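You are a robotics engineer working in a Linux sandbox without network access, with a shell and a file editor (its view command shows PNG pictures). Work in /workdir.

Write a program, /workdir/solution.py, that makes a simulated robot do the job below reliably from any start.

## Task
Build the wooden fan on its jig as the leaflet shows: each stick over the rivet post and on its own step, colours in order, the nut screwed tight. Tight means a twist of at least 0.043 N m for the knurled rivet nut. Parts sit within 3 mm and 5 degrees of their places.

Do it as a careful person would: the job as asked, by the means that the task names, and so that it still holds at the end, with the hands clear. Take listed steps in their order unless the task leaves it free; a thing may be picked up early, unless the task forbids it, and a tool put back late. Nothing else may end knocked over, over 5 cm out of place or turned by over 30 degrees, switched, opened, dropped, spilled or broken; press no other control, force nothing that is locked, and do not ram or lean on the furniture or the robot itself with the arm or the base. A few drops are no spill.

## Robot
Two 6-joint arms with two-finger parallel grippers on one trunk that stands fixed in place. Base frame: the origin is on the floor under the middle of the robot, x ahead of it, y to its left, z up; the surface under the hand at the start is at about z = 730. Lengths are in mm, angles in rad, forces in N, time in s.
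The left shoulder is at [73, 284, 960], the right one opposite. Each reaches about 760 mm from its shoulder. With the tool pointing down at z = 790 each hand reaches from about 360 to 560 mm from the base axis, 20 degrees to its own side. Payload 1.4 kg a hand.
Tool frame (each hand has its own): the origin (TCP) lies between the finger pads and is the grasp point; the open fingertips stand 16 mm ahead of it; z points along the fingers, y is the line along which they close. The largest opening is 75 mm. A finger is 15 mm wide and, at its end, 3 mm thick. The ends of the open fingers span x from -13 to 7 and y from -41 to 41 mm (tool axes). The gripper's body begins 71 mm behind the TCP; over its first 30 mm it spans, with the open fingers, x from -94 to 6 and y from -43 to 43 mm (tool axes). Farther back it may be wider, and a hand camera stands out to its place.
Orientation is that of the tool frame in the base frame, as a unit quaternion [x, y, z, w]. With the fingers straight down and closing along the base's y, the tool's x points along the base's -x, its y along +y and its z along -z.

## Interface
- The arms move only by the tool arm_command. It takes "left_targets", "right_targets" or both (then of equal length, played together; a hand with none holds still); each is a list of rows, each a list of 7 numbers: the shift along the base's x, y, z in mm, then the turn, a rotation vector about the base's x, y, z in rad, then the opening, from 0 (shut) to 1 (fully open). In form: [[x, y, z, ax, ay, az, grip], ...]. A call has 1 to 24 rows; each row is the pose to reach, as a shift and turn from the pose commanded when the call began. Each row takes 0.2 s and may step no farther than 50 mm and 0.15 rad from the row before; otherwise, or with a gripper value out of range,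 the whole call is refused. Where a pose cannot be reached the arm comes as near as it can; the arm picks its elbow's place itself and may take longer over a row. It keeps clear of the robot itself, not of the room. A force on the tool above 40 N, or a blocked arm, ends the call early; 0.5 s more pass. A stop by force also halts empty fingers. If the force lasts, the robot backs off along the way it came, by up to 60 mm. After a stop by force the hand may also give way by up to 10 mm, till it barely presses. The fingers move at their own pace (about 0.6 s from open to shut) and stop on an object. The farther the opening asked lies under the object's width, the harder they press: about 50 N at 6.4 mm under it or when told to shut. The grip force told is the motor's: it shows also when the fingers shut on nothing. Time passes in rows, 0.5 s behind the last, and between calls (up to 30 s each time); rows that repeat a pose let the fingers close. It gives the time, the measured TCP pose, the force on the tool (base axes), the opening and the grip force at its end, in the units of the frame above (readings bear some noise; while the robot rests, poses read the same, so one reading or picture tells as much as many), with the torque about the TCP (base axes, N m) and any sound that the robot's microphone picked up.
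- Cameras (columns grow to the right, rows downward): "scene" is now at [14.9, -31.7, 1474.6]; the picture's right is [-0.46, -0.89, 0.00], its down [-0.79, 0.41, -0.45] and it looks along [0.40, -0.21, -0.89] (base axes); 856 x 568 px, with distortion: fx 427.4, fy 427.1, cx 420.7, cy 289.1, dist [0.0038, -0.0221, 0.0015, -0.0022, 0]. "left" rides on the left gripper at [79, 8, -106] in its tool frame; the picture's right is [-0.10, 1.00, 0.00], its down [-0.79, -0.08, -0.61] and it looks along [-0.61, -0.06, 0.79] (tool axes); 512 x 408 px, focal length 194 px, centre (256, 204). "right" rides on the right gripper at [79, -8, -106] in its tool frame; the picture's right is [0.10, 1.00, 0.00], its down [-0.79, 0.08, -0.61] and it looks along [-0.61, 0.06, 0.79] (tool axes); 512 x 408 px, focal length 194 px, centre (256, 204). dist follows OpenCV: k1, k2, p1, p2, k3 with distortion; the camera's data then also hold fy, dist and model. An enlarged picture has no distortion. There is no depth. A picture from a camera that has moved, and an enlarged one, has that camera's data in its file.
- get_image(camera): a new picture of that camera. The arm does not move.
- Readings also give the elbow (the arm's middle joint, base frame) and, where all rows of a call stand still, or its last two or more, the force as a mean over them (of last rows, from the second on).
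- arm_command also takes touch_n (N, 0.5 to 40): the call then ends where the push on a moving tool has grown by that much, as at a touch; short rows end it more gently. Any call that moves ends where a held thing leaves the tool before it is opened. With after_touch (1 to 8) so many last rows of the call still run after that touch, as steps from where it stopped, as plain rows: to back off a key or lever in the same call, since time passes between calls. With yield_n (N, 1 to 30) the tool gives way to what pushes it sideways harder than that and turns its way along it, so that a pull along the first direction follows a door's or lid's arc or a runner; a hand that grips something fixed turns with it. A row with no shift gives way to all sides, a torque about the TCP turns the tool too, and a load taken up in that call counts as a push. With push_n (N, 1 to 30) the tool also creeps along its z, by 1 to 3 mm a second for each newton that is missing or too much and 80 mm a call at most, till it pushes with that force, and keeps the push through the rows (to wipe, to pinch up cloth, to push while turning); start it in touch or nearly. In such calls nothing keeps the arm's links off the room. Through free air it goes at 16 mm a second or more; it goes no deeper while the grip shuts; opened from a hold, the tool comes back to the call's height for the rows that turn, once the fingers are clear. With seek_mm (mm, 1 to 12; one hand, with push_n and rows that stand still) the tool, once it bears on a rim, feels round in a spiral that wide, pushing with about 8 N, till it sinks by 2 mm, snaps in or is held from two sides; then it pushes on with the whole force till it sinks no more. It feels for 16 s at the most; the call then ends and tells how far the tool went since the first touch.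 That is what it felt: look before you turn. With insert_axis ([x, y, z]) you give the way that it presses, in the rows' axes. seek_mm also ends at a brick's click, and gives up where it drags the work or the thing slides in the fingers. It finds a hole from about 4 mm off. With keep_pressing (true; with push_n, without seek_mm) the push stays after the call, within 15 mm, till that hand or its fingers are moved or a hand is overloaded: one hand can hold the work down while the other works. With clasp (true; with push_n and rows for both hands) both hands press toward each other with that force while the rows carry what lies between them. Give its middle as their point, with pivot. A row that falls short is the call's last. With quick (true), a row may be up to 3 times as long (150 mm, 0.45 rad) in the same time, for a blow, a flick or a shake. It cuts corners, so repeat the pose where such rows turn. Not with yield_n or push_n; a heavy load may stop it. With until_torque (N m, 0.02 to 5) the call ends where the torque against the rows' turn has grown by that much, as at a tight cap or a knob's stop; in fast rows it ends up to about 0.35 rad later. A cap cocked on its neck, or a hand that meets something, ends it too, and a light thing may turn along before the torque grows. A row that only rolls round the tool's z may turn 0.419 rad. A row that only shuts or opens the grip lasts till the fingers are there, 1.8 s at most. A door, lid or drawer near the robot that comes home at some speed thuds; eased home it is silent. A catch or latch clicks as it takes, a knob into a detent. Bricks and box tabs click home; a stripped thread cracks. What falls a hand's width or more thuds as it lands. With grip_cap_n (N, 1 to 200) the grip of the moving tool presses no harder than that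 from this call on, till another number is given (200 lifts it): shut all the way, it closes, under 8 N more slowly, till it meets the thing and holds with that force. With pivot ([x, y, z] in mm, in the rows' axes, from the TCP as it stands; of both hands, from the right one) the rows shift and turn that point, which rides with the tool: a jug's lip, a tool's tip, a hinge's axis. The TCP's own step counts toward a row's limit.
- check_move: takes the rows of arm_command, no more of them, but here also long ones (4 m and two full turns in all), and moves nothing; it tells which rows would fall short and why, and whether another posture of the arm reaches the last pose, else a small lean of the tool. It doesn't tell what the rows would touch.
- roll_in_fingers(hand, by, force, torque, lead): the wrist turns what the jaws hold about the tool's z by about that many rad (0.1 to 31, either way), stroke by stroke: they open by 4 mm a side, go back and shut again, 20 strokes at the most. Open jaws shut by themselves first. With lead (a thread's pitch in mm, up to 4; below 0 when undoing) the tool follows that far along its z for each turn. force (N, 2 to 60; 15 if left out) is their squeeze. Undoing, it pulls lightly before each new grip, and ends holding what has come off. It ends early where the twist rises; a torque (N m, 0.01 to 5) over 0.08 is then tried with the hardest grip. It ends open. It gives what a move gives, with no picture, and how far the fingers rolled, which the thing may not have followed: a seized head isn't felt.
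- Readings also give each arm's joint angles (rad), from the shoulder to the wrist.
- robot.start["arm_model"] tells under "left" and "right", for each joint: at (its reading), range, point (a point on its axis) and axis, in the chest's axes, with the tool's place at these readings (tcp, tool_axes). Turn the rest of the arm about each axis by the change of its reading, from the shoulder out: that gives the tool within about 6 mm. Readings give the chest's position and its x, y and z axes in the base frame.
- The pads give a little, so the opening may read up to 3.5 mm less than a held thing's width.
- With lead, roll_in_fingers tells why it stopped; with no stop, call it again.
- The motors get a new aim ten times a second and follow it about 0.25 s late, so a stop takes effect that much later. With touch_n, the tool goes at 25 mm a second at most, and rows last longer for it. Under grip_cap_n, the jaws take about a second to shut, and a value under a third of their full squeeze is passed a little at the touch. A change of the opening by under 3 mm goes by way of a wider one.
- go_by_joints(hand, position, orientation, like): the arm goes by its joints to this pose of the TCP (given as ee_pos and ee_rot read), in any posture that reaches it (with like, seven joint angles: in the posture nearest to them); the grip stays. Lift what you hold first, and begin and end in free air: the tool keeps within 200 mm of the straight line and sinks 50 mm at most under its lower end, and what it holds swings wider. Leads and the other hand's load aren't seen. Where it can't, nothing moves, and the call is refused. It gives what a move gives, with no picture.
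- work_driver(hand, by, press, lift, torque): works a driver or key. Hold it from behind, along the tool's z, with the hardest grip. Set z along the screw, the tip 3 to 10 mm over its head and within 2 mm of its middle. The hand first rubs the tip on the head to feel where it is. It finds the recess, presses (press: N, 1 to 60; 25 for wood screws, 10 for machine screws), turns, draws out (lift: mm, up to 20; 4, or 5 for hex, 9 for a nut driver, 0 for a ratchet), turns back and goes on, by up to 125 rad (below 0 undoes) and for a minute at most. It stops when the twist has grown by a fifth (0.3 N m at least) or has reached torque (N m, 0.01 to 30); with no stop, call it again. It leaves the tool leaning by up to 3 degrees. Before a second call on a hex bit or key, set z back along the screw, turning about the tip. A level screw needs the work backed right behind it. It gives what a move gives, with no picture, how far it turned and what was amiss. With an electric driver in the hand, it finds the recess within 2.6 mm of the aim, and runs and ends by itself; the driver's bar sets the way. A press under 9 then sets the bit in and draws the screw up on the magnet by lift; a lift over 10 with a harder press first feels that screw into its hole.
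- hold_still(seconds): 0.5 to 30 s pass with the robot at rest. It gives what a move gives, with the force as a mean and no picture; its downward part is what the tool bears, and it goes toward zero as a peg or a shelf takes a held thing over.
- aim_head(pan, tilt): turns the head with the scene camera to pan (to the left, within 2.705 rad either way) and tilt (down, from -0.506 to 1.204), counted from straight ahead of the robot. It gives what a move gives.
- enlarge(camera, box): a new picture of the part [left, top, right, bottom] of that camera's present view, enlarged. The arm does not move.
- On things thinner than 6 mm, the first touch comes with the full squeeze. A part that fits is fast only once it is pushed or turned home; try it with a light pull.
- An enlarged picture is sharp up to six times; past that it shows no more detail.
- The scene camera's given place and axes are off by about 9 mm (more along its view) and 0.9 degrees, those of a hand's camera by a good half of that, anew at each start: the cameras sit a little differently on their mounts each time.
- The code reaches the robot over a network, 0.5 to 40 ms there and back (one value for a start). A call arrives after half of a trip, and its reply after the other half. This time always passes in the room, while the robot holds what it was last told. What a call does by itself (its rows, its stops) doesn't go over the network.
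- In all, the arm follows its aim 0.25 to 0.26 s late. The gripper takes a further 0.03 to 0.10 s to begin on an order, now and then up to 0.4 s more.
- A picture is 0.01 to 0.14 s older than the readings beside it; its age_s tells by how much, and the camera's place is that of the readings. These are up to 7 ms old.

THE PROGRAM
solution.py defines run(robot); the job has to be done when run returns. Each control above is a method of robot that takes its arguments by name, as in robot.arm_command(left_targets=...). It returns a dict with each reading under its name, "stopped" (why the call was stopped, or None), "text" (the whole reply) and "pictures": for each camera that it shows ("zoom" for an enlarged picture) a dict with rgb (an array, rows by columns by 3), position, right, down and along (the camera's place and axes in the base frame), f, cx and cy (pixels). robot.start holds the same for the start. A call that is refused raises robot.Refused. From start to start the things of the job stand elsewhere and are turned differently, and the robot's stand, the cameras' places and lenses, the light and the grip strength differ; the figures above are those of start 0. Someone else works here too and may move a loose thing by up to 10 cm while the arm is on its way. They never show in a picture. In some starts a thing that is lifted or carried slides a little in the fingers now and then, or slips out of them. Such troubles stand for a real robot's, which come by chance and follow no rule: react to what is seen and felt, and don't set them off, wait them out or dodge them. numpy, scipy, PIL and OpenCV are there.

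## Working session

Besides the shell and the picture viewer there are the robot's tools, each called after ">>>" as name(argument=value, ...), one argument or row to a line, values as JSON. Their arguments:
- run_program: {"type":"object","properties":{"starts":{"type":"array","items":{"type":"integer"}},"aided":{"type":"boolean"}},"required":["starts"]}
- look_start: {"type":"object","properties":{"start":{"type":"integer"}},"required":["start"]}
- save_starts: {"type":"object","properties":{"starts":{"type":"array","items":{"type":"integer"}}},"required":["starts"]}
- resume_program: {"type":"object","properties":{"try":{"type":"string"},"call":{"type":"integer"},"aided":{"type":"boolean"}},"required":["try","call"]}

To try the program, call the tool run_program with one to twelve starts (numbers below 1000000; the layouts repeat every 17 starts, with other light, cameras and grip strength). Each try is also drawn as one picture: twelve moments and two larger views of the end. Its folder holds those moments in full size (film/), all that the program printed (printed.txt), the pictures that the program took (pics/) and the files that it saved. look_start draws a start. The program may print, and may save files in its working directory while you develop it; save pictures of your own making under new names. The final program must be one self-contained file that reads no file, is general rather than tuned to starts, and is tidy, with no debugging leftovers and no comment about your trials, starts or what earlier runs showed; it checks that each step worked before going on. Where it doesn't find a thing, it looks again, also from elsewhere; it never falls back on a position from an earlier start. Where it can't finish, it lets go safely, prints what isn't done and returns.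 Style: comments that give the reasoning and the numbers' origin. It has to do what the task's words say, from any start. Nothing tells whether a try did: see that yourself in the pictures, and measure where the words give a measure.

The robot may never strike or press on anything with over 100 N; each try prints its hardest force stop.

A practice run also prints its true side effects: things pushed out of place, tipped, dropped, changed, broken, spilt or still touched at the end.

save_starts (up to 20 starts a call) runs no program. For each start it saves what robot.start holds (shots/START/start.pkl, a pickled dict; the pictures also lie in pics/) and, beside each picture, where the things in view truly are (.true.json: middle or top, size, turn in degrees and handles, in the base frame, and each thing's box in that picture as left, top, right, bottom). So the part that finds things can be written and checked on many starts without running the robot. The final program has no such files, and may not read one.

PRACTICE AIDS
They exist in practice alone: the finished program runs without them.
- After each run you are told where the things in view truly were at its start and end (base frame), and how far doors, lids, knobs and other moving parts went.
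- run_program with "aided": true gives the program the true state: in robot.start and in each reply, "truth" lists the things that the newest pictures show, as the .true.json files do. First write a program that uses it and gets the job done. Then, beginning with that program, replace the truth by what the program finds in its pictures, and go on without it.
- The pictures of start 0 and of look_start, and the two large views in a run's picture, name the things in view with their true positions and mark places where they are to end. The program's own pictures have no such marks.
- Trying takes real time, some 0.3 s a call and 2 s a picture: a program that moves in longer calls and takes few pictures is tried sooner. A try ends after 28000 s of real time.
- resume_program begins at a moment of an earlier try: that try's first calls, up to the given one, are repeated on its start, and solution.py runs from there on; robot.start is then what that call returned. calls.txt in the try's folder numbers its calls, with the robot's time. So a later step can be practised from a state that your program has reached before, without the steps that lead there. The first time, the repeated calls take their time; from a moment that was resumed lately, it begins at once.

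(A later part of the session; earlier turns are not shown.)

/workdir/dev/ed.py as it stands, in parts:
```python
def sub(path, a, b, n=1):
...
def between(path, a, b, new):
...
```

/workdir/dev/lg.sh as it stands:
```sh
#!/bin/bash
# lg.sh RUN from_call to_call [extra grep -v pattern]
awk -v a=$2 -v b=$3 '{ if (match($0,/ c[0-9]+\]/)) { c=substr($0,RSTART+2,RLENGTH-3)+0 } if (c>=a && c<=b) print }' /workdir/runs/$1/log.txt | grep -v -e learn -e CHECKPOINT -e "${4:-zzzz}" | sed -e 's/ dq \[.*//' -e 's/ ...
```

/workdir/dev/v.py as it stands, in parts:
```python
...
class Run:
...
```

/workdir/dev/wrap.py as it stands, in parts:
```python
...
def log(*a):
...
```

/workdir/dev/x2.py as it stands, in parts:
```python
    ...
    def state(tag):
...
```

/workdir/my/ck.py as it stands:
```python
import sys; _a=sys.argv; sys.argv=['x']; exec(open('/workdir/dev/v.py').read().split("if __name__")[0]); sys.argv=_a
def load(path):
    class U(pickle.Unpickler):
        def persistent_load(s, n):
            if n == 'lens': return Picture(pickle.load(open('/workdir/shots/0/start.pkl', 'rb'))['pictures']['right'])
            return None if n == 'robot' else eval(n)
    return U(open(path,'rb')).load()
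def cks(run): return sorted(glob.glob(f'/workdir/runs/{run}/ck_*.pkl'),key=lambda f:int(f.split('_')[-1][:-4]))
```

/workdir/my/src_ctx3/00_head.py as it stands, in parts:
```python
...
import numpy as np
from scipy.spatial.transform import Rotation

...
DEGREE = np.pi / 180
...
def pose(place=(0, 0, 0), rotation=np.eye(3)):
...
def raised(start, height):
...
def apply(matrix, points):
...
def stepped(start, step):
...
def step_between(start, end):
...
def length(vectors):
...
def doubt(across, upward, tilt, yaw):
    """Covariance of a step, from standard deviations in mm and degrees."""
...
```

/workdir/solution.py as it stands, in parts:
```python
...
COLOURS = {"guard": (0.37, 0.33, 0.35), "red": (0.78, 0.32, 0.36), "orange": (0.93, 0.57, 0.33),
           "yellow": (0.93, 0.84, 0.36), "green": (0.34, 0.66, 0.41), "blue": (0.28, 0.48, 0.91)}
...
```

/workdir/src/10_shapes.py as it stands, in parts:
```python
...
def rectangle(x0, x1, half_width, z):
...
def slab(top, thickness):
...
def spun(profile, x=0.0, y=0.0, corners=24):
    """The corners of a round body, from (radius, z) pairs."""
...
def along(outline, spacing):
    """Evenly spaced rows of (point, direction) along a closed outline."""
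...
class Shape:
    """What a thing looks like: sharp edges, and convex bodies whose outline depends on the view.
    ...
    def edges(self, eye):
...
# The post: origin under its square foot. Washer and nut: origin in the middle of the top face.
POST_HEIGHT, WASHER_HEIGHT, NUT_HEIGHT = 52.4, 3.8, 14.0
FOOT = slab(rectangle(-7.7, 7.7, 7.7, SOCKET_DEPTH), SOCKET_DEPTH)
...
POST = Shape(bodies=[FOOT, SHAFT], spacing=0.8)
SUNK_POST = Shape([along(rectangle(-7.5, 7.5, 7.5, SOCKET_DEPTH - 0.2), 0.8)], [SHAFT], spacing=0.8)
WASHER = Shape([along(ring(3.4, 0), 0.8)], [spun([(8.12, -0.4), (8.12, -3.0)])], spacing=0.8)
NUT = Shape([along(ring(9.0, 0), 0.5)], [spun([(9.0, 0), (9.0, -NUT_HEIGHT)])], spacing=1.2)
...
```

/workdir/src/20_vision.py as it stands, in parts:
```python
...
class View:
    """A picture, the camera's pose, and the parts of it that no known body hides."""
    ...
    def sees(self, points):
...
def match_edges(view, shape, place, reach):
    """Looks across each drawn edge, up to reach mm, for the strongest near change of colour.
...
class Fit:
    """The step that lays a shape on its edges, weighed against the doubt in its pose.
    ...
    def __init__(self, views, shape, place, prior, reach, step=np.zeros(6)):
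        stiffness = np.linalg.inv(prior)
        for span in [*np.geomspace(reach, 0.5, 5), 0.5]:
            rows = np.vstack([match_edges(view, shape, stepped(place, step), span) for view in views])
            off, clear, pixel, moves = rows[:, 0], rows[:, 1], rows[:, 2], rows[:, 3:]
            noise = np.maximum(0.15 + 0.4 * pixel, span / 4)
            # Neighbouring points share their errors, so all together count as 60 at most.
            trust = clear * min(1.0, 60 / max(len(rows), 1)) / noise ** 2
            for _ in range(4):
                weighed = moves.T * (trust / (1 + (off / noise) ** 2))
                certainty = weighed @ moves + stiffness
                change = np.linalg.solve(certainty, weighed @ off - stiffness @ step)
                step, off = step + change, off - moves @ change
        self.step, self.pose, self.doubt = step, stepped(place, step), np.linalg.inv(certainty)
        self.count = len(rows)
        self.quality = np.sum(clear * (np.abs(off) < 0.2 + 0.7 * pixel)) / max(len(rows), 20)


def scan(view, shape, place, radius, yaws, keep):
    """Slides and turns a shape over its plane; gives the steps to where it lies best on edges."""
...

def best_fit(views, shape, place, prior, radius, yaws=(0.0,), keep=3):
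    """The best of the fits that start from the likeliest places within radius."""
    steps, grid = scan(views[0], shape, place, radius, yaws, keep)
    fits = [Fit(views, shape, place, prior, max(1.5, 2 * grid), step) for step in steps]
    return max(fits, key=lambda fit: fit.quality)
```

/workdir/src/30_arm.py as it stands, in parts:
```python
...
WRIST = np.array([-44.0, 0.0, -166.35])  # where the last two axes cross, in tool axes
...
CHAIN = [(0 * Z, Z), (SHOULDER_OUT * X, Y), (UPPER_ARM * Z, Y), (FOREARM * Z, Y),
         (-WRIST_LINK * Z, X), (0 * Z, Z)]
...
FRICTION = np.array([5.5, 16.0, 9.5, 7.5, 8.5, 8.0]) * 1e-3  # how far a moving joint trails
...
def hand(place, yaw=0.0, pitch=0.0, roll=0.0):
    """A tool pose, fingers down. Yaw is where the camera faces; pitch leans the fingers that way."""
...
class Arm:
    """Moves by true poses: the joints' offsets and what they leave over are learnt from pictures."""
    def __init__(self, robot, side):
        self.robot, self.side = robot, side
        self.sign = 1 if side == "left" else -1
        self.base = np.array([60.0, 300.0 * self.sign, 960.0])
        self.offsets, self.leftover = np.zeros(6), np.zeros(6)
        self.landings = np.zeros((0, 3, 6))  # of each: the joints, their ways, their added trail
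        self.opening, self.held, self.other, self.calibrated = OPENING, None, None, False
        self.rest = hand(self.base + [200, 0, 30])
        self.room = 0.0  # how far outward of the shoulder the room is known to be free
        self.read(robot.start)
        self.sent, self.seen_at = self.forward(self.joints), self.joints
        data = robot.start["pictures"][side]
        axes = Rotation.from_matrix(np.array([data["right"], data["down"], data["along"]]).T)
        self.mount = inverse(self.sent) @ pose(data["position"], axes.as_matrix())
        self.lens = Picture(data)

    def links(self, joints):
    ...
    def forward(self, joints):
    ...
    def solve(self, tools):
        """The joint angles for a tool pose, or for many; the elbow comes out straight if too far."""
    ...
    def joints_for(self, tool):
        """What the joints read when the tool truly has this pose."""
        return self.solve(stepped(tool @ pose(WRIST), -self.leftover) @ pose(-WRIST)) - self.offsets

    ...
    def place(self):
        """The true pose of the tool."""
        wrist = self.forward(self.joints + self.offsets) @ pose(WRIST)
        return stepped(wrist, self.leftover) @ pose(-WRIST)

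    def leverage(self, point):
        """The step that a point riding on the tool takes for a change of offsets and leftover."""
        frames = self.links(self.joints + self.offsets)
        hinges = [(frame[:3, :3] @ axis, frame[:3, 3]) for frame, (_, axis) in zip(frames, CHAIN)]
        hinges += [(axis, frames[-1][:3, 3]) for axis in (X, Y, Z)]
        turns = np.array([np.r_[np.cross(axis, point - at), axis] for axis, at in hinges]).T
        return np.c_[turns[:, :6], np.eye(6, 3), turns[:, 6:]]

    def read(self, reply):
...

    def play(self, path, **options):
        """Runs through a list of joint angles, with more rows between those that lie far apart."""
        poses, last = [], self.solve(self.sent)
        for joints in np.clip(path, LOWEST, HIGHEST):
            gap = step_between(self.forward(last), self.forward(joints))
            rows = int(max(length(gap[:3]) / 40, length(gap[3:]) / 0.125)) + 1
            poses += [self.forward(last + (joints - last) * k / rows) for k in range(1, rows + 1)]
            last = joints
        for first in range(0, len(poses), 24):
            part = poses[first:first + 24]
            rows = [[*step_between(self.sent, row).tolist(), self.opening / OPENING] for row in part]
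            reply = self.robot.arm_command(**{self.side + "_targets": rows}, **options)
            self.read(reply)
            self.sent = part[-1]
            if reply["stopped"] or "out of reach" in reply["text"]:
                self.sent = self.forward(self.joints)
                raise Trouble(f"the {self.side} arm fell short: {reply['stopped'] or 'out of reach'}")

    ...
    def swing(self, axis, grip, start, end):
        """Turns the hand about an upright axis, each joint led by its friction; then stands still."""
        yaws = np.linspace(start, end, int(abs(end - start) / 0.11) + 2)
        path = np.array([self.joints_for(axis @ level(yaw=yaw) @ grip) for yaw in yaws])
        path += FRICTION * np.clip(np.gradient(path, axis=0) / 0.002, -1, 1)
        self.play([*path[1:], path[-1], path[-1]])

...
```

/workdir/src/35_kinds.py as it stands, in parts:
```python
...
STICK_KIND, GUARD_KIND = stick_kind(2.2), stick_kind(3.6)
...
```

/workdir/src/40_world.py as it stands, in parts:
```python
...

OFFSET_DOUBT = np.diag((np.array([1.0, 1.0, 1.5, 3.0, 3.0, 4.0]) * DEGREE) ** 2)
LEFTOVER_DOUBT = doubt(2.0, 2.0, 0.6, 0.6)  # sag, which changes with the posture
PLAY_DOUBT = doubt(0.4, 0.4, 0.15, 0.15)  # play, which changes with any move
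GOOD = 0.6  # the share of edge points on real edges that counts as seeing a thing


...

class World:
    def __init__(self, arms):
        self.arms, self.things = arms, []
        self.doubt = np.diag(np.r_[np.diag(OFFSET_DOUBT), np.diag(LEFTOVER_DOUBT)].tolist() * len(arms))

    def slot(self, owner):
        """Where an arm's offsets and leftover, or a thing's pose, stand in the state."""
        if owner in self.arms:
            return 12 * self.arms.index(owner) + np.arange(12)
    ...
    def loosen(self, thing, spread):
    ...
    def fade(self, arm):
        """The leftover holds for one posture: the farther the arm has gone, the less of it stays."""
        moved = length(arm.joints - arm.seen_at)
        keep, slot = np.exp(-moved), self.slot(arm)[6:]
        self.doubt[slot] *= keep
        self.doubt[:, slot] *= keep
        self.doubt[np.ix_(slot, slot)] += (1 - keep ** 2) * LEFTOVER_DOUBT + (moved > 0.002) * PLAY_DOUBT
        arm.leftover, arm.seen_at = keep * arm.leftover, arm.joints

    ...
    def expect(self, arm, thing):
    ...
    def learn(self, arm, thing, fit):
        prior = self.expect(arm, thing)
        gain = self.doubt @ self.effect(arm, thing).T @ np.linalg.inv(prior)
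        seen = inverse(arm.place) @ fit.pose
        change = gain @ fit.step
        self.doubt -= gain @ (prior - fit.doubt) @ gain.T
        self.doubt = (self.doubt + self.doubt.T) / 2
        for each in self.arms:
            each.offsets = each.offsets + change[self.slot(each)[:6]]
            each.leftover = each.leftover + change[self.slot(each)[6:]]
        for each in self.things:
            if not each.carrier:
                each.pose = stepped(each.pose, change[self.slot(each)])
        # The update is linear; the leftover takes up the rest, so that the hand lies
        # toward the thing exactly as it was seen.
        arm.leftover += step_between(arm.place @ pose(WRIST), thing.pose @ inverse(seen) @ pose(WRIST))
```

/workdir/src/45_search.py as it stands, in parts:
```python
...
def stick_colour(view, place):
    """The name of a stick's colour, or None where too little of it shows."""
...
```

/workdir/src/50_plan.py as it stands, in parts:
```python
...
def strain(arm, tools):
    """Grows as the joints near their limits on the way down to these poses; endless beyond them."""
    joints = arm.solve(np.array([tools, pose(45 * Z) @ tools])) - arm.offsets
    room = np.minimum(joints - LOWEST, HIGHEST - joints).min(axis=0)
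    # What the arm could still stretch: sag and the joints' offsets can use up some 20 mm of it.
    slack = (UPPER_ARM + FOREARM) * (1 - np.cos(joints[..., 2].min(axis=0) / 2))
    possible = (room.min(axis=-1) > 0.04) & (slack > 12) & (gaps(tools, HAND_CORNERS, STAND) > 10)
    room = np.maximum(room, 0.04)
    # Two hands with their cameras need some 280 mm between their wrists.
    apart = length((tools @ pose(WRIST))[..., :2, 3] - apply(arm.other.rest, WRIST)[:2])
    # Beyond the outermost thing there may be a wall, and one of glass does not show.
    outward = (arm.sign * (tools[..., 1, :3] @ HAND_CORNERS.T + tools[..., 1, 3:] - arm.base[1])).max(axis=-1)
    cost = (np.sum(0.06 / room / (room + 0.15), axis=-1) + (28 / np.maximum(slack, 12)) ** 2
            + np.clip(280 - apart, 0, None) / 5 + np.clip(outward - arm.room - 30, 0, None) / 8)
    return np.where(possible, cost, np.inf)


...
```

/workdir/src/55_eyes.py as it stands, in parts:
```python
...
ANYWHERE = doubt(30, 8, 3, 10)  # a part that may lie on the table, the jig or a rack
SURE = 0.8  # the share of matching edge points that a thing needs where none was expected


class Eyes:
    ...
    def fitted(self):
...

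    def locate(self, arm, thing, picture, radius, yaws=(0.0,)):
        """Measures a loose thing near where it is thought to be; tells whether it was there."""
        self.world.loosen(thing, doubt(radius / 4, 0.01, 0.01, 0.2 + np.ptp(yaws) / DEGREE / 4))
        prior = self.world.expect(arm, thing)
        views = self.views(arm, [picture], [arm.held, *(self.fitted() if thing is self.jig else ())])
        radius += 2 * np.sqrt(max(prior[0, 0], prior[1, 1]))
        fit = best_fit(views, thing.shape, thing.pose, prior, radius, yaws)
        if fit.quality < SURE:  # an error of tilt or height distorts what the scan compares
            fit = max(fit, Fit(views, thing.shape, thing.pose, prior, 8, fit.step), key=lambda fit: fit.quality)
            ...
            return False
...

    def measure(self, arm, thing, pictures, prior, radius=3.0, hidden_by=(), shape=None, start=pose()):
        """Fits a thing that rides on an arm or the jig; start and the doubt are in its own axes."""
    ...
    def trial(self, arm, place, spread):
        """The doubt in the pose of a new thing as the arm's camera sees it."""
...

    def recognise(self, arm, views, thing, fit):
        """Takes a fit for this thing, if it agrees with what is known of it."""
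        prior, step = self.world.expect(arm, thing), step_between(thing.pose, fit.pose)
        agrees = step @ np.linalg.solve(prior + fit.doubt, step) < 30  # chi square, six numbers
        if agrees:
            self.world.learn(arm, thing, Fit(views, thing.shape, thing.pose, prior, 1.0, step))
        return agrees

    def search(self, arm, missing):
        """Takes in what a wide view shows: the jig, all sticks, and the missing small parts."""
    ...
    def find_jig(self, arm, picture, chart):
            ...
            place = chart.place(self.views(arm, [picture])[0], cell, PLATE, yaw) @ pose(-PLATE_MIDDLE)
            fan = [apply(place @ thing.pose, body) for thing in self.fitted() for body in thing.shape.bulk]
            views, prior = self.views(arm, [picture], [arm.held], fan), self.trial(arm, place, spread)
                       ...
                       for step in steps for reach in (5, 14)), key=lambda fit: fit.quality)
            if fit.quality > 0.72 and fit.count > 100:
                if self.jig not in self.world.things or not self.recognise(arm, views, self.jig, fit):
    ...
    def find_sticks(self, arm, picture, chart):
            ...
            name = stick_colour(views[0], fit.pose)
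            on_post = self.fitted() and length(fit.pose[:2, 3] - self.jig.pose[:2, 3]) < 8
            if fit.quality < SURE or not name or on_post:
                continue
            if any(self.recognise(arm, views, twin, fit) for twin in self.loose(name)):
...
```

View /workdir/runs/027_start125/film.png

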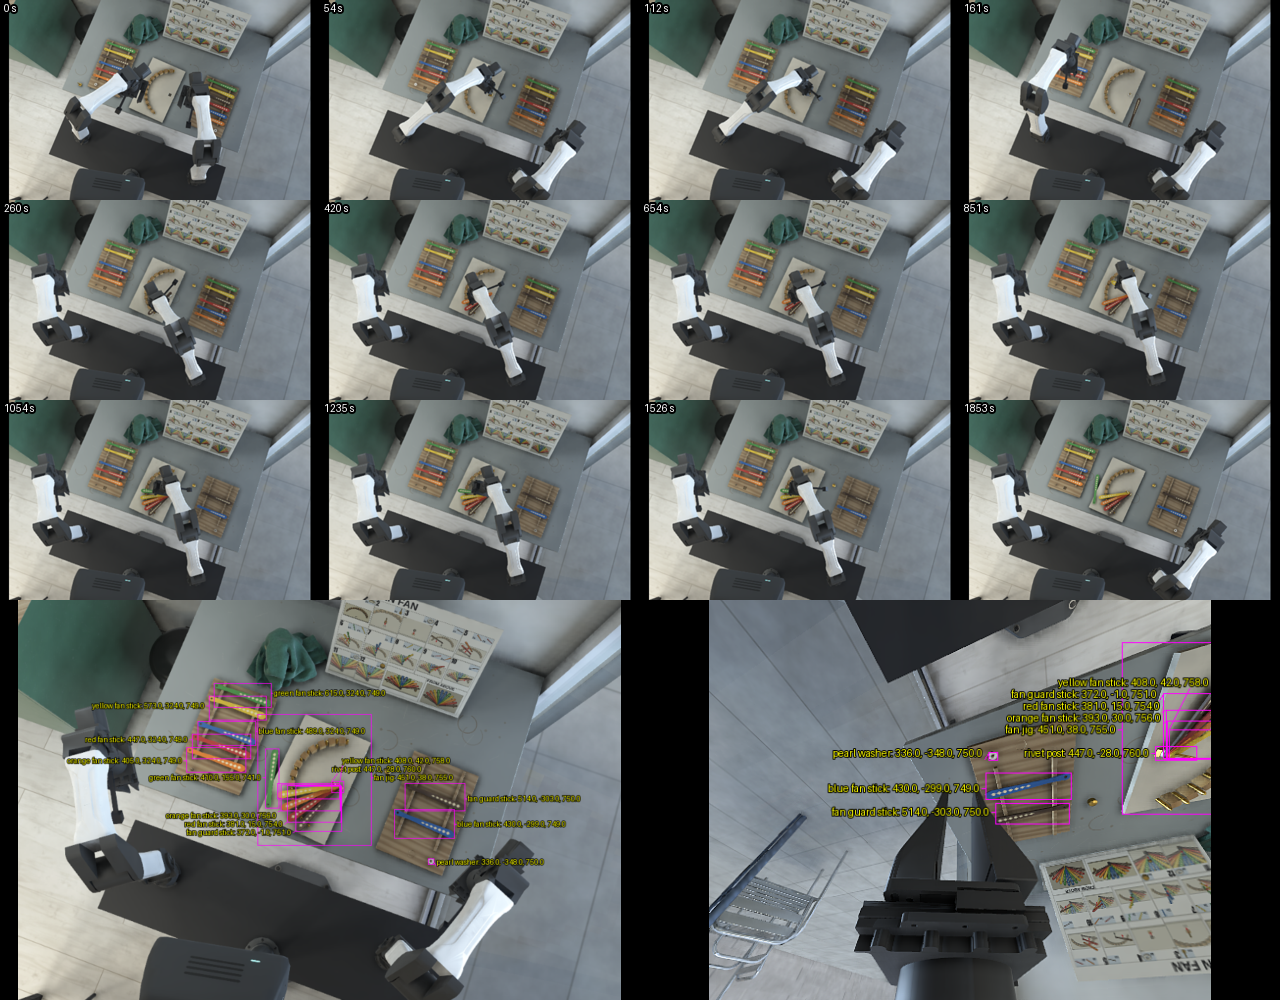

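```bash
cd /workdir; cat > my/e1.py <<'E'
import re,glob,numpy as np
np.set_printoptions(precision=1,suppress=True,linewidth=200)
for d in sorted(glob.glob('/workdir/runs/027_*')):
    if d.endswith('125'): continue
    L=open(d+'/log.txt').read().split('\n'); out=[]; cur=None; on=False
    for i,l in enumerate(L):
        m=re.search(r'pick (\w+) (\w+)',l)
        if m: cur=m[1][0]+':'+m[2][:2]
        if '] engage' in l: on=True; tr=[]
        if on and 'in hand' in l:
            v=[float(x) for x in re.search(r'\[([^\]]*)\]$',L[i+1])[1].split()]; tr.append('%.1f,%.1f,%.0f'%tuple(v[:3]))
        if on and ('let_go' in l or 'TROUBLE' in l):
            on=False; out.append(cur+(' '+str(len(tr)) if len(tr)<2 else ' ('+' | '.join(tr)+')'))
    print(d[-3:],'; '.join(out))
E
python3 my/e1.py; grep -A1 -h "sink miss" runs/027_start120/log.txt | tail -3 | cut -c1-120
```

```text
119 r:po 1; r:wa 1; r:gu 1; l:re 1
120 l:po 1; l:wa 1; r:gu 1; l:re 1; l:or 1; l:ye 1; l:gr 1; l:bl 1; r:bl 1; r:gr 1; r:ye 1; r:or 1; r:re 1; l:gu 1; r:wa 1
121 l:po (0.4,-0.1,-3 | -0.8,0.2,-3 | 0.9,-0.5,-4 | -0.5,0.7,-4 | -0.2,1.1,-4 | 1.8,-1.0,-4 | -0.3,-0.5,-4 | 1.9,0.5,-4 | -0.9,-0.0,-5 | -0.1,0.4,-4 | -1.9,0.2,-4 | 1.7,-1.1,-4 | -1.5,1.0,-4); l:po (0.2,-0.1,-3 | 0.3,-0.5,-3 | 0.7,-0.3,-3 | 0.6,-1.8,-8); l:wa 1; l:gu 1; l:re 1; l:or 1; l:ye 1; r:gr 1; l:bl 1; r:bl (-0.2,1.8,1 | -0.3,1.1,1 | -0.1,0.2,1 | -1.8,0.3,-10); l:gr 1; r:ye 1
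122 l:po (-1.8,2.5,0 | 0.6,0.3,-7); l:wa 1; r:gu 1; r:re 1; r:or 1; r:ye 1; l:gr 1; l:bl 1; l:bl 1; l:gr 1; l:ye 1; l:or 1; l:re (-3.6,0.3,-12 | 6.4,1.6,-1 | 6.0,-0.5,-1 | 5.5,2.1,-1 | 6.7,0.4,-1 | -0.5,1.1,-10); l:gu (9.0,2.0,-2 | 3.5,0.9,-10 | 3.6,0.9,-10 | -0.4,1.6,-10)
123 l:po (0.1,-0.4,-2 | 0.7,0.9,-10); l:wa 1; r:gu 1; l:re 1
124 l:po 1; r:wa 1; l:gu (1.7,-3.2,1 | 0.5,0.3,-10); l:re 1
126 l:po (-0.7,-0.1,-1 | 0.5,-0.3,-8); l:wa 1; l:gu 1; l:re 1; l:or 1; l:ye 1; l:gr 1; l:bl 1; r:bl 1; r:gr 1; r:ye 1; r:or 1; r:re (0.3,3.3,-1 | -0.1,3.9,-1 | 0.3,4.6,-1 | -0.5,-0.2,-10); r:gu (0.2,4.1,-8 | -0.0,0.6,-0 | -0.1,0.4,-9); r:wa 1
127 r:po (-1.7,-0.1,-5 | 0.6,-0.0,-10); l:wa 1; r:gu 1; l:re 1
130 r:po 1; r:wa (-2.0,0.7,-2 | 0.4,0.4,-9)
--
[ 781.1 c608]   sink miss(read) [-0.59 -0.69  2.74 -0.19  0.15  0.25] F [0.3, -0.2, 4.8]
[ 782.3 c609] let_go right  jig
```

```bash
cd /workdir; dev/lg.sh 027_start121 70 100 "zzz" | cut -c1-150 | head -50;  dev/lg.sh 027_start121 152 190 "zzz" | cut -c1-150 | head -60
```

```text
[c70] fit120 POST q=0.97 n=226 r=5 [-0.11 0.06 0.04 -0.04 0.08 0.1 ]
[c71] fingers 0 -> 4.2 52.2
[c72] arrive left 
[c74] fit121 JIG q=0.94 n=366 r=17 [-2.75 -4.96 -0.05 -1.24 0.17 0.41]
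[c75] fit122 POST q=0.83 n=308 r=3 [ 1.58 -0.23 -0.13 -0.57 0.44 -0.75]
[c75] in hand [ 10.16 -0.61 52.73 -10.63 14.54 -73.79] 4.2
[c75] engage left 
[c76] settle miss(read) [ 0.47 -0.2 3.63 -0.39 0.04 -0.22]
[c77] fit123 JIG q=0.91 n=326 r=7 [-0.5 -0.41 -0.93 -0.11 0.14 0.04]
[c77] MISS [ 0.62 -0.6 4.52 -0.41 -0.06 -0.22]
[c78] settle miss(read) [-0.72 0.03 0.37 -0.21 0.07 -0.07]
[c79] fit124 JIG q=0.91 n=308 r=5 [-0.59 -0.44 -0.2 -0.1 0.12 0.03]
[c79] MISS [-0.22 0.22 0.55 -0.13 -0.04 -0.1 ]
[c80] sink miss(read) [-0.16 0.36 6.86 -0.01 -0.03 -0.09] F [-1.6, 1.5, 5.7]
[c81] fit125 JIG q=0.90 n=305 r=5 [-0.3 0.42 -0.48 0.05 0.06 -0.01]
[c82] fit126 other q=0.84 n=269 r=3 [ 0.27 0.04 -0.18 0.08 -1.4 0.44]
[c82] in hand [ 9.95 -0.65 52.98 -9.54 13.54 -74.36] 4.2
[c82] MISS [ 0.4 -0.09 -2.85 0. -1.48 0.37]
[c83] settle miss(read) [ 0.03 -0.33 0.63 0.12 -0.01 -0.14]
[c84] fit127 JIG q=0.90 n=305 r=6 [ 0.52 0.1 0.27 -0.05 -0.11 0.06]
[c84] MISS [-0.67 -0.52 0.27 0.11 0.14 -0.19]
[c85] sink miss(read) [-0.94 -0.2 6.67 0.11 0.14 -0.19] F [1.5, -1.9, 7.7]
[c86] fit128 JIG q=0.92 n=301 r=6 [-0.09 -0.29 -0.22 -0.04 -0.01 -0.02]
[c87] fit129 other q=0.78 n=274 r=3 [ 0.2 0.07 -0.15 0.36 -1.87 0.18]
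[c87] in hand [ 9.78 -0.64 53.19 -8.21 12. -74.69] 4.2
[c87] MISS [-0.83 0.2 -3.3 0.49 -1.71 0.03]
[c88] settle miss(read) [ 1.09 0.16 0.6 -0.08 0.01 0.04]
[c89] fit130 JIG q=0.91 n=315 r=6 [-0.29 -0.22 0.16 -0.1 0.15 0.06]
[c89] MISS [ 1.2 0.09 0.35 -0.04 -0.11 0.01]
[c90] settle miss(read) [-0.68 -0.26 1.13 -0.16 -0.15 0.12]
[c91] fit131 JIG q=0.90 n=305 r=5 [-0.16 -0.09 0.12 -0.03 0.01 -0.03]
[c91] MISS [-0.41 -0.36 1. -0.15 -0.16 0.15]
[c92] sink miss(read) [-0.16 -0.23 5.97 -0.15 -0.28 0.26] F [-0.9, -0.6, 6.7]
[c93] fit132 JIG q=0.91 n=301 r=6 [ 0.11 0.13 -0.48 -0. -0.03 0.07]
[c94] fit133 other q=0.81 n=276 r=3 [ 0.2 0.08 -0.14 0.36 -1.37 -0.07]
[c94] in hand [ 9.61 -0.61 53.38 -7.26 10.81 -74.7 ] 4.2
[c94] MISS [ 0.92 -0.47 -3.7 0.2 -1.6 0.13]
[c95] settle miss(read) [ 0.13 0.43 -0.75 0.26 -0.17 0.06]
[c96] fit134 JIG q=0.92 n=300 r=6 [-0.5 -0.27 0.18 -0.04 -0.04 -0.05]
[c96] MISS [ 0.67 0.78 -1. 0.25 -0.1 0.13]
[c97] settle miss(read) [-0.12 0.54 0.05 0.04 -0.25 0.11]
[c98] fit135 JIG q=0.91 n=301 r=5 [0.17 0.18 0.03 0.07 0.02 0.07]
[c98] MISS [-0.09 0.36 0.01 -0.04 -0.26 0.04]
[c99] sink miss(read) [-0.34 0.51 5.9 -0.06 -0.14 0.05] F [-0.4, 0.8, 4.7]
[c100] fit136 JIG q=0.90 n=295 r=5 [-0.13 -0.27 -0.28 -0.06 0.05 -0.06]
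[c152] fit167 other q=0.84 n=279 r=3 [-0.26 -0.03 0.08 0.15 -1.24 0.08]
[c152] in hand [ 9.21 -0.68 54.12 -6.8 10.34 -74.71] 4.2
[c152] MISS [-1.51 1.04 -4.32 0.21 -1.24 0.05]
[c152] TROUBLE the post does not go in
[c152] withdraw
[c153] fingers 0 -> 4.2 52.4
[c154] arrive left 
[c156] fit168 JIG q=0.96 n=293 r=17 [-3.79 -5.48 -0.18 -0.72 0.5 -0.44]
[c157] fit169 POST q=0.92 n=319 r=3 [ 0.3 -0.1 0.06 0.39 -0.73 1.02]
[c157] in hand [ 9.02 -0.42 54.11 -7.73 9.91 -75.62] 4.2
[c157] engage left 
[c158] settle miss(read) [ 1.29 1.41 3.06 -0.2 -0.13 0.19]
[c159] fit170 JIG q=0.94 n=259 r=7 [ 1.49 2.58 -0.65 0.23 -0. 0.5 ]
[c159] MISS [-0.46 -1.87 3.67 -0.54 -0.05 -0.33]
[c160] settle miss(read) [ 0.19 -0.35 1.14 -0.06 0.02 -0.17]
[c161] fit171 JIG q=0.92 n=254 r=5 [ 0.18 0.03 0.24 -0.04 0.03 0.05]
[c161] MISS [-0.03 -0.46 0.89 -0.03 -0. -0.22]
[c162] sink miss(read) [ 0.08 -0.62 5.26 -0.1 -0.09 -0.21] F [-0.8, -0.2, 5.6]
[c163] fit172 JIG q=0.92 n=239 r=6 [-0.31 -0.08 -0.23 -0.03 0.03 -0.08]
[c164] fit173 other q=0.95 n=281 r=3 [-0.2 0.62 1.14 -2.5 0.05 -0.92]
[c164] in hand [ 9.42 -0.46 52.86 -5.48 8.35 -74.88] 4.2
[c164] MISS [ 0.22 -0.06 -3.38 -2.58 -0.06 -1.03]
[c165] settle miss(read) [-0.49 -1.14 1.15 -0.19 -0.02 -0.32]
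[c166] fit174 JIG q=0.94 n=252 r=7 [-0.15 -0. 0.04 0.02 0.04 0.09]
[c166] MISS [-0.51 -1.51 0.99 -0.26 -0. -0.39]
[c167] settle miss(read) [-0.6 -1.56 1.24 -0.02 -0.05 -0.14]
[c168] fit175 JIG q=0.94 n=253 r=5 [ 0.15 0.08 -0.02 0.03 0.01 0.07]
[c168] MISS [-0.73 -1.66 1.25 -0.05 -0.05 -0.21]
[c169] settle miss(read) [-0.7 -0.33 -0.77 -0.12 -0.14 -0.2 ]
[c170] fit176 JIG q=0.94 n=240 r=5 [-0.06 -0.13 0.11 -0.06 0.02 -0.06]
[c170] MISS [-0.54 -0.34 -0.89 -0.07 -0.15 -0.14]
[c171] sink miss(read) [ 0.02 -0.47 5.9 -0.05 -0.32 -0.13] F [-0.7, 0.2, 4.8]
[c172] fit177 JIG q=0.93 n=236 r=5 [-0.06 0.13 -0.34 0.04 0.04 -0.15]
[c173] fit178 other q=0.94 n=283 r=3 [-0.05 0.22 0.49 -0.91 -0.07 -0.24]
[c173] in hand [ 9.57 -0.45 52.34 -4.74 7.7 -74.69] 4.2
[c173] MISS [ 0.29 -0.45 -3.28 -1.01 -0.42 -0.21]
[c174] settle miss(read) [-0.2 -0.31 0.42 -0.24 0.01 0. ]
[c175] fit179 JIG q=0.93 n=238 r=6 [-0.13 -0.21 0.36 -0.02 -0.07 0.1 ]
[c175] MISS [-0.19 -0.4 -0.02 -0.24 0.11 -0.09]
[c176] sink miss(read) [ 0.01 -0.28 6.17 -0.34 0.2 0.15] F [-1.2, -1.3, 5.7]
[c177] fit180 JIG q=0.93 n=227 r=5 [-0.13 -0.15 -0.57 -0.03 0.13 0.12]
[c178] fit181 other q=0.95 n=285 r=3 [-0.05 0.13 0.28 -0.35 0.04 0. ]
[c178] in hand [ 9.67 -0.46 52.04 -4.42 7.51 -74.72] 4.2
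[c178] MISS [ 0.67 -0.33 -3. -0.66 0.11 0.04]
[c179] settle miss(read) [-0.26 0.2 0.7 -0.22 -0.09 -0.04]
[c180] fit182 JIG q=0.93 n=239 r=5 [ 0.07 0.1 0.51 -0.03 -0.11 -0.09]
[c180] MISS [-0.27 -0.13 0.15 -0.19 0.03 0.06]
[c181] sink miss(read) [ 1.04 -1.34 1.5 -0.43 -0.07 0.22] F [-0.6, -0.2, 2.8]
[c182] fit183 JIG q=0.94 n=217 r=6 [-0.3 0.06 -0.38 0.02 0.13 -0.01]
[c183] fit184 other q=0.94 n=284 r=3 [ 0. 0.04 0.06 0.01 -0.03 0.07]
[c183] in hand [ 9.69 -0.45 51.97 -4.45 7.49 -74.79] 4.2
[c183] MISS [ 0.56 -1.81 -8.1 -0.45 -0.21 0.31]
[c183] let_go left jig
[c184] fingers 13.8 -> 13.3 0.0
[c186] fit185 JIG q=0.93 n=251 r=7 [-0.14 -1.28 2.18 -0.29 -0.09 0. ]
[c187] fit186 other q=1.00 n=36 r=2 [ 0.67 -0.08 -0. 0. 0.01 0. ]
[c187] post [ 0.67 -0.08 -0. ]
[c187] OFFSET post [ 0.67 -0.08 -0. 0. 0. 0. ] -8.0
[c187] PLAN 15 2.3 washer [347.94 330.59 751.26] left [0. 0. 0.] [0. 0. 3.8] 45 True
[c187] pick left washer 
```

```bash
cd /workdir; python3 dev/v.py 027_start121 3 0.8 f122 f126 f133 f181 f184 f180
```

```text
(no output)
```

View /workdir/my/m.png

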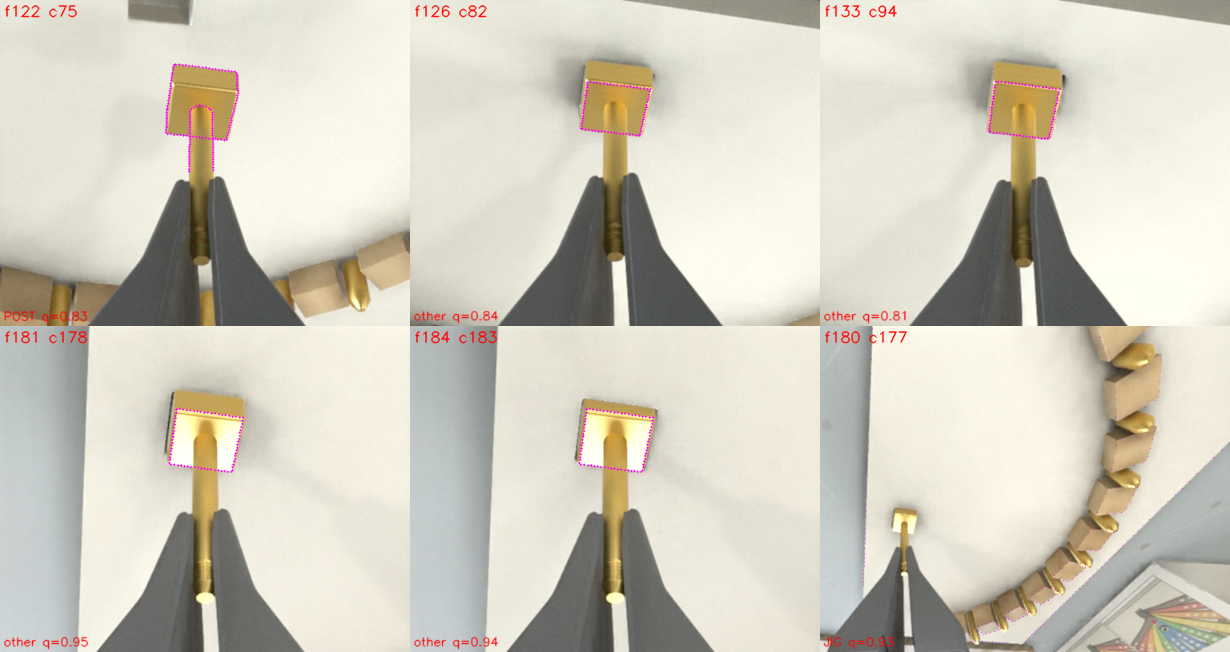

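```bash
cd /workdir; python3 - <<'E'
import json,glob
for f in glob.glob('/workdir/shots/0/pics/*scene*.true.json'):
    d=json.load(open(f)); d=d if isinstance(d,list) else d.get('things',d)
    for t in d:
        if any(k in json.dumps(t)[:60] for k in('post','washer','jig','guard')): print(json.dumps(t)[:260])
E
cat > my/t3.py <<'E'
exec(open('/workdir/my/ck.py').read())
D=[]
for dname in sorted(glob.glob('/workdir/runs/02[67]_*')):
    r=Run(dname.split('/')[-1]); L=open(dname+'/log.txt').read().split('\n'); mode=None; got=[]
    for l in L:
        m=re.search(r'\] (pick|arrive|let_go|look_round|withdraw|engage)',l)
        if m: mode=m[1]
        if mode=='let_go': break
        m=re.search(r'fit(\d+) POST q=([\d.]+)',l)
        if m and mode=='pick' and float(m[2])>.8: got.append(int(m[1]))
    for n in got[:2]:
        vs,sh,d=r.fit(n); p=stepped(d['place'],d['step'])
        fit=Fit(vs,POST,p,doubt(5,10,1,5),1.0); D.append((dname[-12:],n))
        print(dname[-3:],n,'z',fit.pose[2,3].round(1),'q',round(fit.quality,2),'dist',length(vs[0].eye-p[:3,3]).round(), end=' | ')
    print()
pickle.dump(D,open('/workdir/my/postfits.pkl','wb'))
E
python3 my/t3.py
```

```text
{"name": "fan jig", "centre": [395.0, -225.0, 755.0], "size": [330.0, 210.0, 51.0], "yaw": -90.0, "tilt": 0, "foot_top_z": [730.0, 781.0], "box": [335, 200, 522, 351]}
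{"name": "rivet post", "centre": [223.0, -229.0, 756.0], "size": [16.0, 16.0, 52.0], "yaw": 2.0, "tilt": 0, "foot_top_z": [730.0, 782.0], "box": [461, 331, 473, 348]}
{"name": "pearl washer", "centre": [255.0, 130.0, 750.0], "size": [16.0, 14.0, 4.0], "yaw": -90.0, "tilt": 0, "foot_top_z": [748.0, 752.0], "box": [262, 412, 272, 422]}
{"name": "pearl washer", "centre": [272.0, -588.0, 750.0], "size": [16.0, 14.0, 4.0], "yaw": -86.0, "tilt": 0, "foot_top_z": [748.0, 752.0], "box": [606, 239, 615, 246]}
{"name": "fan guard stick", "centre": [443.0, -520.0, 750.0], "size": [179.0, 22.0, 4.0], "yaw": -86.0, "tilt": 0, "foot_top_z": [748.0, 751.0], "box": [499, 175, 568, 214]}
{"name": "fan guard stick", "centre": [431.0, 74.0, 750.0], "size": [179.0, 22.0, 4.0], "yaw": -90.0, "tilt": 0, "foot_top_z": [748.0, 751.0], "box": [218, 314, 262, 338]}
102 171 z 728.5 q 0.87 dist 223.0 | 102 172 z 727.5 q 0.95 dist 178.0 | 
103 150 z 727.2 q 0.96 dist 221.0 | 103 151 z 727.6 q 0.96 dist 177.0 | 
104 124 z 729.3 q 0.91 dist 226.0 | 104 125 z 729.7 q 0.96 dist 186.0 | 
105 153 z 729.2 q 0.97 dist 214.0 | 105 154 z 728.8 q 0.96 dist 176.0 | 
108 81 z 728.1 q 0.9 dist 227.0 | 108 82 z 728.3 q 0.96 dist 183.0 | 
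109 101 z 728.4 q 0.92 dist 215.0 | 109 102 z 728.7 q 0.9 dist 172.0 | 

115 124 z 726.1 q 0.93 dist 210.0 | 115 125 z 727.1 q 0.96 dist 163.0 | 
119 144 z 729.8 q 0.95 dist 229.0 | 119 145 z 727.8 q 0.96 dist 187.0 | 
120 164 z 727.3 q 0.96 dist 220.0 | 120 165 z 727.5 q 0.95 dist 176.0 | 
121 117 z 726.6 q 0.9 dist 227.0 | 121 118 z 728.4 q 0.96 dist 183.0 | 
122 154 z 727.5 q 0.89 dist 216.0 | 122 155 z 725.6 q 0.94 dist 174.0 | 
123 148 z 721.3 q 0.95 dist 232.0 | 123 149 z 726.3 q 0.96 dist 184.0 | 
124 84 z 726.7 q 0.97 dist 207.0 | 124 85 z 726.8 q 0.95 dist 165.0 | 
125 98 z 722.3 q 0.88 dist 233.0 | 125 99 z 728.9 q 0.91 dist 179.0 | 
126 98 z 728.5 q 0.93 dist 224.0 | 126 99 z 728.7 q 0.93 dist 181.0 | 
127 207 z 722.1 q 0.95 dist 233.0 | 127 208 z 724.6 q 0.95 dist 181.0 | 
130 223 z 728.8 q 0.95 dist 223.0 | 130 224 z 728.3 q 0.91 dist 179.0 | 
```

```bash
cd /workdir; cat > my/t4.py <<'E'
exec(open('/workdir/my/ck.py').read())
from scipy.optimize import minimize
D=pickle.load(open('/workdir/my/postfits.pkl','rb'))[1::2]; V=[]
for run,n in D:
    vs,sh,d=Run(run).fit(n); p=stepped(d['place'],d['step']); v=vs[0]
    f=Fit(vs,POST,p,doubt(5,10,.3,5),1.0); p=f.pose
    c=apply(p,[0,0,15]); k=(730-p[2,3])/(v.eye-c)[2]; p=pose((v.eye-c)*k)@p
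    V.append((vs,p))
def shape(x):
    w,h,r,H,c,t=x
    return Shape(bodies=[slab(rectangle(-w,w,w,h),h),spun([(r,h),(r,H-c),(t,H)])],spacing=.5)
def cost(x,show=False):
    sh=shape(x); tot=0; zs=[]
    for vs,p in V:
        f=Fit(vs,sh,p,doubt(2,.05,.2,3),.6); rows=match_edges(vs[0],sh,f.pose,.5)
        tot+=np.mean(np.where(rows[:,1]>0,np.minimum(rows[:,0]**2,.25),.25))
        if show: zs.append(Fit(vs,sh,p,doubt(5,10,1,5),1.).pose[2,3])
    if show: print(np.array(x),tot/len(V),np.mean(zs),np.std(zs))
    return tot/len(V)
x0=[7.7,8,2.78,52.4,2.6,1.65]; cost(x0,True)
r=minimize(cost,x0,method='Nelder-Mead',options=dict(maxfev=220,initial_simplex=np.vstack([x0,x0+np.diag([-.15,-.5,.1,-.6,.5,.15])])))
cost(r.x,True)
E
time python3 my/t4.py
```

```text
[ 7.7   8.    2.78 52.4   2.6   1.65] 0.029678943142368044 727.8052990655025 1.362719370581856
[ 7.65  7.6   2.77 51.63  2.77  1.5 ] 0.02033315044195249 729.3859268223391 1.1404647402914854
real	0m51.325s
user	0m51.373s
sys	0m0.119s
```

```bash
cd /workdir; cp -r src my/src_ctx5
python3 - <<'E'
import sys; sys.path.insert(0,'dev')
from ed import *
# shapes
between('src/10_shapes.py','POST_HEIGHT, WASHER_HEIGHT','WASHER = ','''POST_HEIGHT, FOOT_HEIGHT, WASHER_HEIGHT, NUT_HEIGHT = 51.6, 7.6, 3.8, 14.0
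FOOT_TOP = rectangle(-7.62, 7.62, 7.62, FOOT_HEIGHT)
SHAFT = spun([(2.77, FOOT_HEIGHT), (2.77, POST_HEIGHT - 2.8), (1.5, POST_HEIGHT)])
POST = Shape(bodies=[slab(FOOT_TOP, FOOT_HEIGHT), SHAFT], spacing=0.8)
SUNK_POST = Shape([along(FOOT_TOP, 0.8)], [SHAFT], spacing=0.8)
''')
# arm
sub('src/30_arm.py','self.offsets, self.leftover = np.zeros(6), np.zeros(6)','# Errors: those of the joints, a lasting step of the wrist, and one that holds for this posture.\n        self.offsets, self.shift, self.leftover = np.zeros((3, 6))')
sub('src/30_arm.py','''        return self.solve(stepped(tool @ pose(WRIST), -self.leftover) @ pose(-WRIST)) - self.offsets''','''        wrist = stepped(tool @ pose(WRIST), -self.shift - self.leftover)
        return self.solve(wrist @ pose(-WRIST)) - self.offsets''')
sub('src/30_arm.py','stepped(wrist, self.leftover) @','stepped(wrist, self.shift + self.leftover) @')
between('src/30_arm.py','    def leverage','    def play','''    def leverage(self, point, joints=None):
        """The step that a point riding on the tool takes for a change of the three errors."""
        frames = self.links(self.joints + self.offsets if joints is None else joints)
        hinges = [(frame[:3, :3] @ axis, frame[:3, 3]) for frame, (_, axis) in zip(frames, CHAIN)]
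        hinges += [(axis, frames[-1][:3, 3]) for axis in (X, Y, Z)]
        turns = np.array([np.r_[np.cross(axis, point - at), axis] for axis, at in hinges]).T
        return np.c_[turns[:, :6], np.tile(np.c_[np.eye(6, 3), turns[:, 6:]], 2)]

    def read(self, reply):
        position, orientation, angles, self.width, torque = (
            reply[f"{self.side}_{name}"] for name in ("ee_pos", "ee_rot", "joint angles", "grip_width", "torque"))
        self.reading = {"position": position, "orientation": orientation, "like": angles}
        self.joints = self.solve(pose(position, Rotation.from_quat(orientation).as_matrix()))
        self.twist = torque[2]

    def regain(self):
        """Rows count from the commanded pose, which no reading shows after a stop; this sets it anew."""
        here = self.forward(self.joints)
        self.read(self.robot.go_by_joints(hand=self.side, **self.reading))
        self.sent = here

''')
sub('src/30_arm.py','''        path += FRICTION * np.clip(np.gradient(path, axis=0) / 0.002, -1, 1)
''','''        rates = np.gradient(path, axis=0)
        path += np.minimum(np.abs(rates) / 0.002, 1) * list(map(self.lead, path, np.sign(rates)))
''')
# world
between('src/40_world.py','OFFSET_DOUBT','LEFTOVER_DOUBT','''OFFSET_DOUBT = np.diag((np.array([0.8, 0.8, 1.2, 3.5, 2.5, 3.5]) * DEGREE) ** 2)
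SHIFT_DOUBT = doubt(2.5, 2.5, 0.5, 0.5)
''')
between('src/40_world.py','class World','    def put','''def first_doubt(arm):
    """Whatever its joints' offsets, an arm reads nearly the true place straight ahead of its shoulder."""
    ahead, mix = hand([350, arm.base[1], 800]), np.eye(18)
    mix[6:9, :6] = -arm.leverage(ahead[:3, 3], arm.solve(ahead))[:3, :6]
    return mix @ block_diag(OFFSET_DOUBT, SHIFT_DOUBT, LEFTOVER_DOUBT) @ mix.T


class World:
    def __init__(self, arms):
        self.arms, self.things = arms, []
        self.doubt = block_diag(*map(first_doubt, arms))

    def slot(self, owner):
        """Where an arm's errors, or a thing's pose, stand in the state."""
        if owner in self.arms:
            return 18 * self.arms.index(owner) + np.arange(18)
        return 18 * len(self.arms) + 6 * self.things.index(owner) + np.arange(6)

''')
sub('src/40_world.py','self.slot(arm)[6:]','self.slot(arm)[12:]')
between('src/40_world.py','            each.offsets = each','        for each in self.things','''            errors = np.r_[each.offsets, each.shift, each.leftover] + change[self.slot(each)]
            each.offsets, each.shift, each.leftover = errors.reshape(3, 6)
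''')
sub('src/00_head.py','from scipy.spatial','from scipy.linalg import block_diag\nfrom scipy.spatial')
sub('src/50_plan.py','joints = arm.solve(np.array([tools, pose(45 * Z) @ tools])) - arm.offsets','joints = arm.solve(np.array([pose(up * Z - arm.shift[:3]) @ tools for up in (0, 45)])) - arm.offsets')
# eyes
between('src/55_eyes.py','    def locate','    def measure','''    def built_jig(self, arm, picture, place):
        """The jig's shape with what is built on it: the sticks hide some edges and add their own."""
        built = [apply(place @ thing.pose, body) for thing in self.fitted() for body in thing.shape.bulk]
        view = View(picture, arm.place @ arm.mount, built)
        bare = self.jig.shape.edges(view.eye)
        marks = STICK_KIND.shape.edges(view.eye)
        marks = marks[(marks[:, 0] > 155) | (np.abs(marks[:, 1]) < 6) & (marks[:, 0] > 65)][::3]
        return Shape([bare[view.sees(apply(place, bare[:, :3]))]] + [
            np.c_[apply(thing.pose, marks[:, :3]), marks[:, 3:] @ thing.pose[:3, :3].T]
            for thing in self.fitted() if thing.name in COLOURS])

    def locate(self, arm, thing, picture, radius, yaws=(0.0,)):
        """Measures a loose thing near where it is thought to be; tells whether it was there."""
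        self.world.loosen(thing, doubt(radius / 4, 0.01, 0.01, 0.2 + np.ptp(yaws) / DEGREE / 4))
        prior, views = self.world.expect(arm, thing), self.views(arm, [picture], [arm.held])
        shape = self.built_jig(arm, picture, thing.pose) if thing is self.jig else thing.shape
        radius += 2 * np.sqrt(max(prior[0, 0], prior[1, 1]))
        fit = best_fit(views, shape, thing.pose, prior, radius, yaws)
        if fit.quality < SURE:  # an error of tilt or height distorts what the scan compares
            fits = [best_fit(views, shape, thing.pose, 4 * prior, radius, yaws, lift=z) for z in (-8, -4, 4, 8)]
            fit = max(fit, *fits, Fit(views, shape, thing.pose, prior, 8, fit.step), key=lambda fit: fit.quality)
        other = thing.name in COLOURS and stick_colour(views[0], fit.pose) not in (None, thing.name)
        if fit.quality < FAIR or other:
            return False
        self.world.learn(arm, thing, fit)
        return True

''')
between('src/20_vision.py','def best_fit',None,'''def best_fit(views, shape, place, prior, radius, yaws=(0.0,), keep=3, lift=0.0):
    """The best of the fits that start from the likeliest places within radius, at this lift."""
    steps, grid = scan(views[0], shape, raised(place, lift), radius, yaws, keep)
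    fits = [Fit(views, shape, place, prior, max(1.5, 2 * grid), step + lift * np.eye(6)[2]) for step in steps]
    return max(fits, key=lambda fit: fit.quality)
''')
sub('src/55_eyes.py','''SURE = 0.8  # the share of matching edge points that a thing needs where none was expected
''','''# The share of its edge points that must lie on real edges to count as seeing a thing: where it
# can hardly be missing, where it is expected, and where none was expected.
GOOD, FAIR, SURE = 0.6, 0.7, 0.8
''')
sub('src/40_world.py','GOOD = 0.6  # the share of edge points on real edges that counts as seeing a thing\n','')
between('src/55_eyes.py','    def recognise','    def search','''    def recognise(self, arm, views, thing, fit):
        """Takes a fit for this thing, if it agrees with what is known of it."""
        prior, step = self.world.expect(arm, thing), step_between(thing.pose, fit.pose)
        agrees = step @ np.linalg.solve(prior + fit.doubt, step) < 30  # chi square, six numbers
        if agrees:
            self.world.learn(arm, thing, Fit(views, fit.shape, thing.pose, prior, 1.0, step))
        return agrees

''')
sub('src/20_vision.py','        self.count = len(rows)\n','        self.shape, self.count = shape, len(rows)\n')
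between('src/55_eyes.py','            fan = [apply(place','            if fit.quality > 0.72','''            views, prior = self.views(arm, [picture], [arm.held]), self.trial(arm, place, spread)
            shape = self.built_jig(arm, picture, place)
            steps = scan(views[0], shape, place, 30, np.arange(-6, 7, 3) * DEGREE, 3)[0]
            fit = max((Fit(views, shape, place, prior, reach, step)
                       for step in steps for reach in (5, 14)), key=lambda fit: fit.quality)
''')
sub('src/55_eyes.py','if fit.quality > 0.72 and','if fit.quality > FAIR and')
sub('src/55_eyes.py','''            on_post = self.fitted() and length(fit.pose[:2, 3] - self.jig.pose[:2, 3]) < 8
            if fit.quality < SURE or not name or on_post:
''','''            fitted = any(length((stick.place - fit.pose)[:2] @ [[0, 137], [0, 0], [0, 0], [1, 1]]).max() < 12
                         for stick in self.fitted() if stick.name in COLOURS and self.jig in self.world.things)
            if fit.quality < SURE or not name or fitted:
''')
E
grep -n "fitted = any" -A2 src/55_eyes.py; python3 - <<'E'
import pickle; d=pickle.load(open('/workdir/shots/0/start.pkl','rb')); print([k for k in d], type(d['left_ee_pos']), type(d['left_joint angles']) if 'left_joint angles' in d else None)
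E
```

```text
132:            fitted = any(length((stick.place - fit.pose)[:2] @ [[0, 137], [0, 0], [0, 0], [1, 1]]).max() < 12
133-                         for stick in self.fitted() if stick.name in COLOURS and self.jig in self.world.things)
134-            if fit.quality < SURE or not name or fitted:
['stopped', 'text', 'time_s', 'left_ee_pos', 'left_ee_rot', 'left_wrist_force', 'left_torque', 'left_grip_width', 'left_gripper_force', 'left_joint angles', 'left_elbow', 'right_ee_pos', 'right_ee_rot', 'right_wrist_force', 'right_torque', 'right_grip_width', 'right_gripper_force', 'right_joint angles', 'right_elbow', 'chest position', 'chest axes', 'head pan, tilt', 'pictures', 'arm_model'] <class 'list'> <class 'list'>
```

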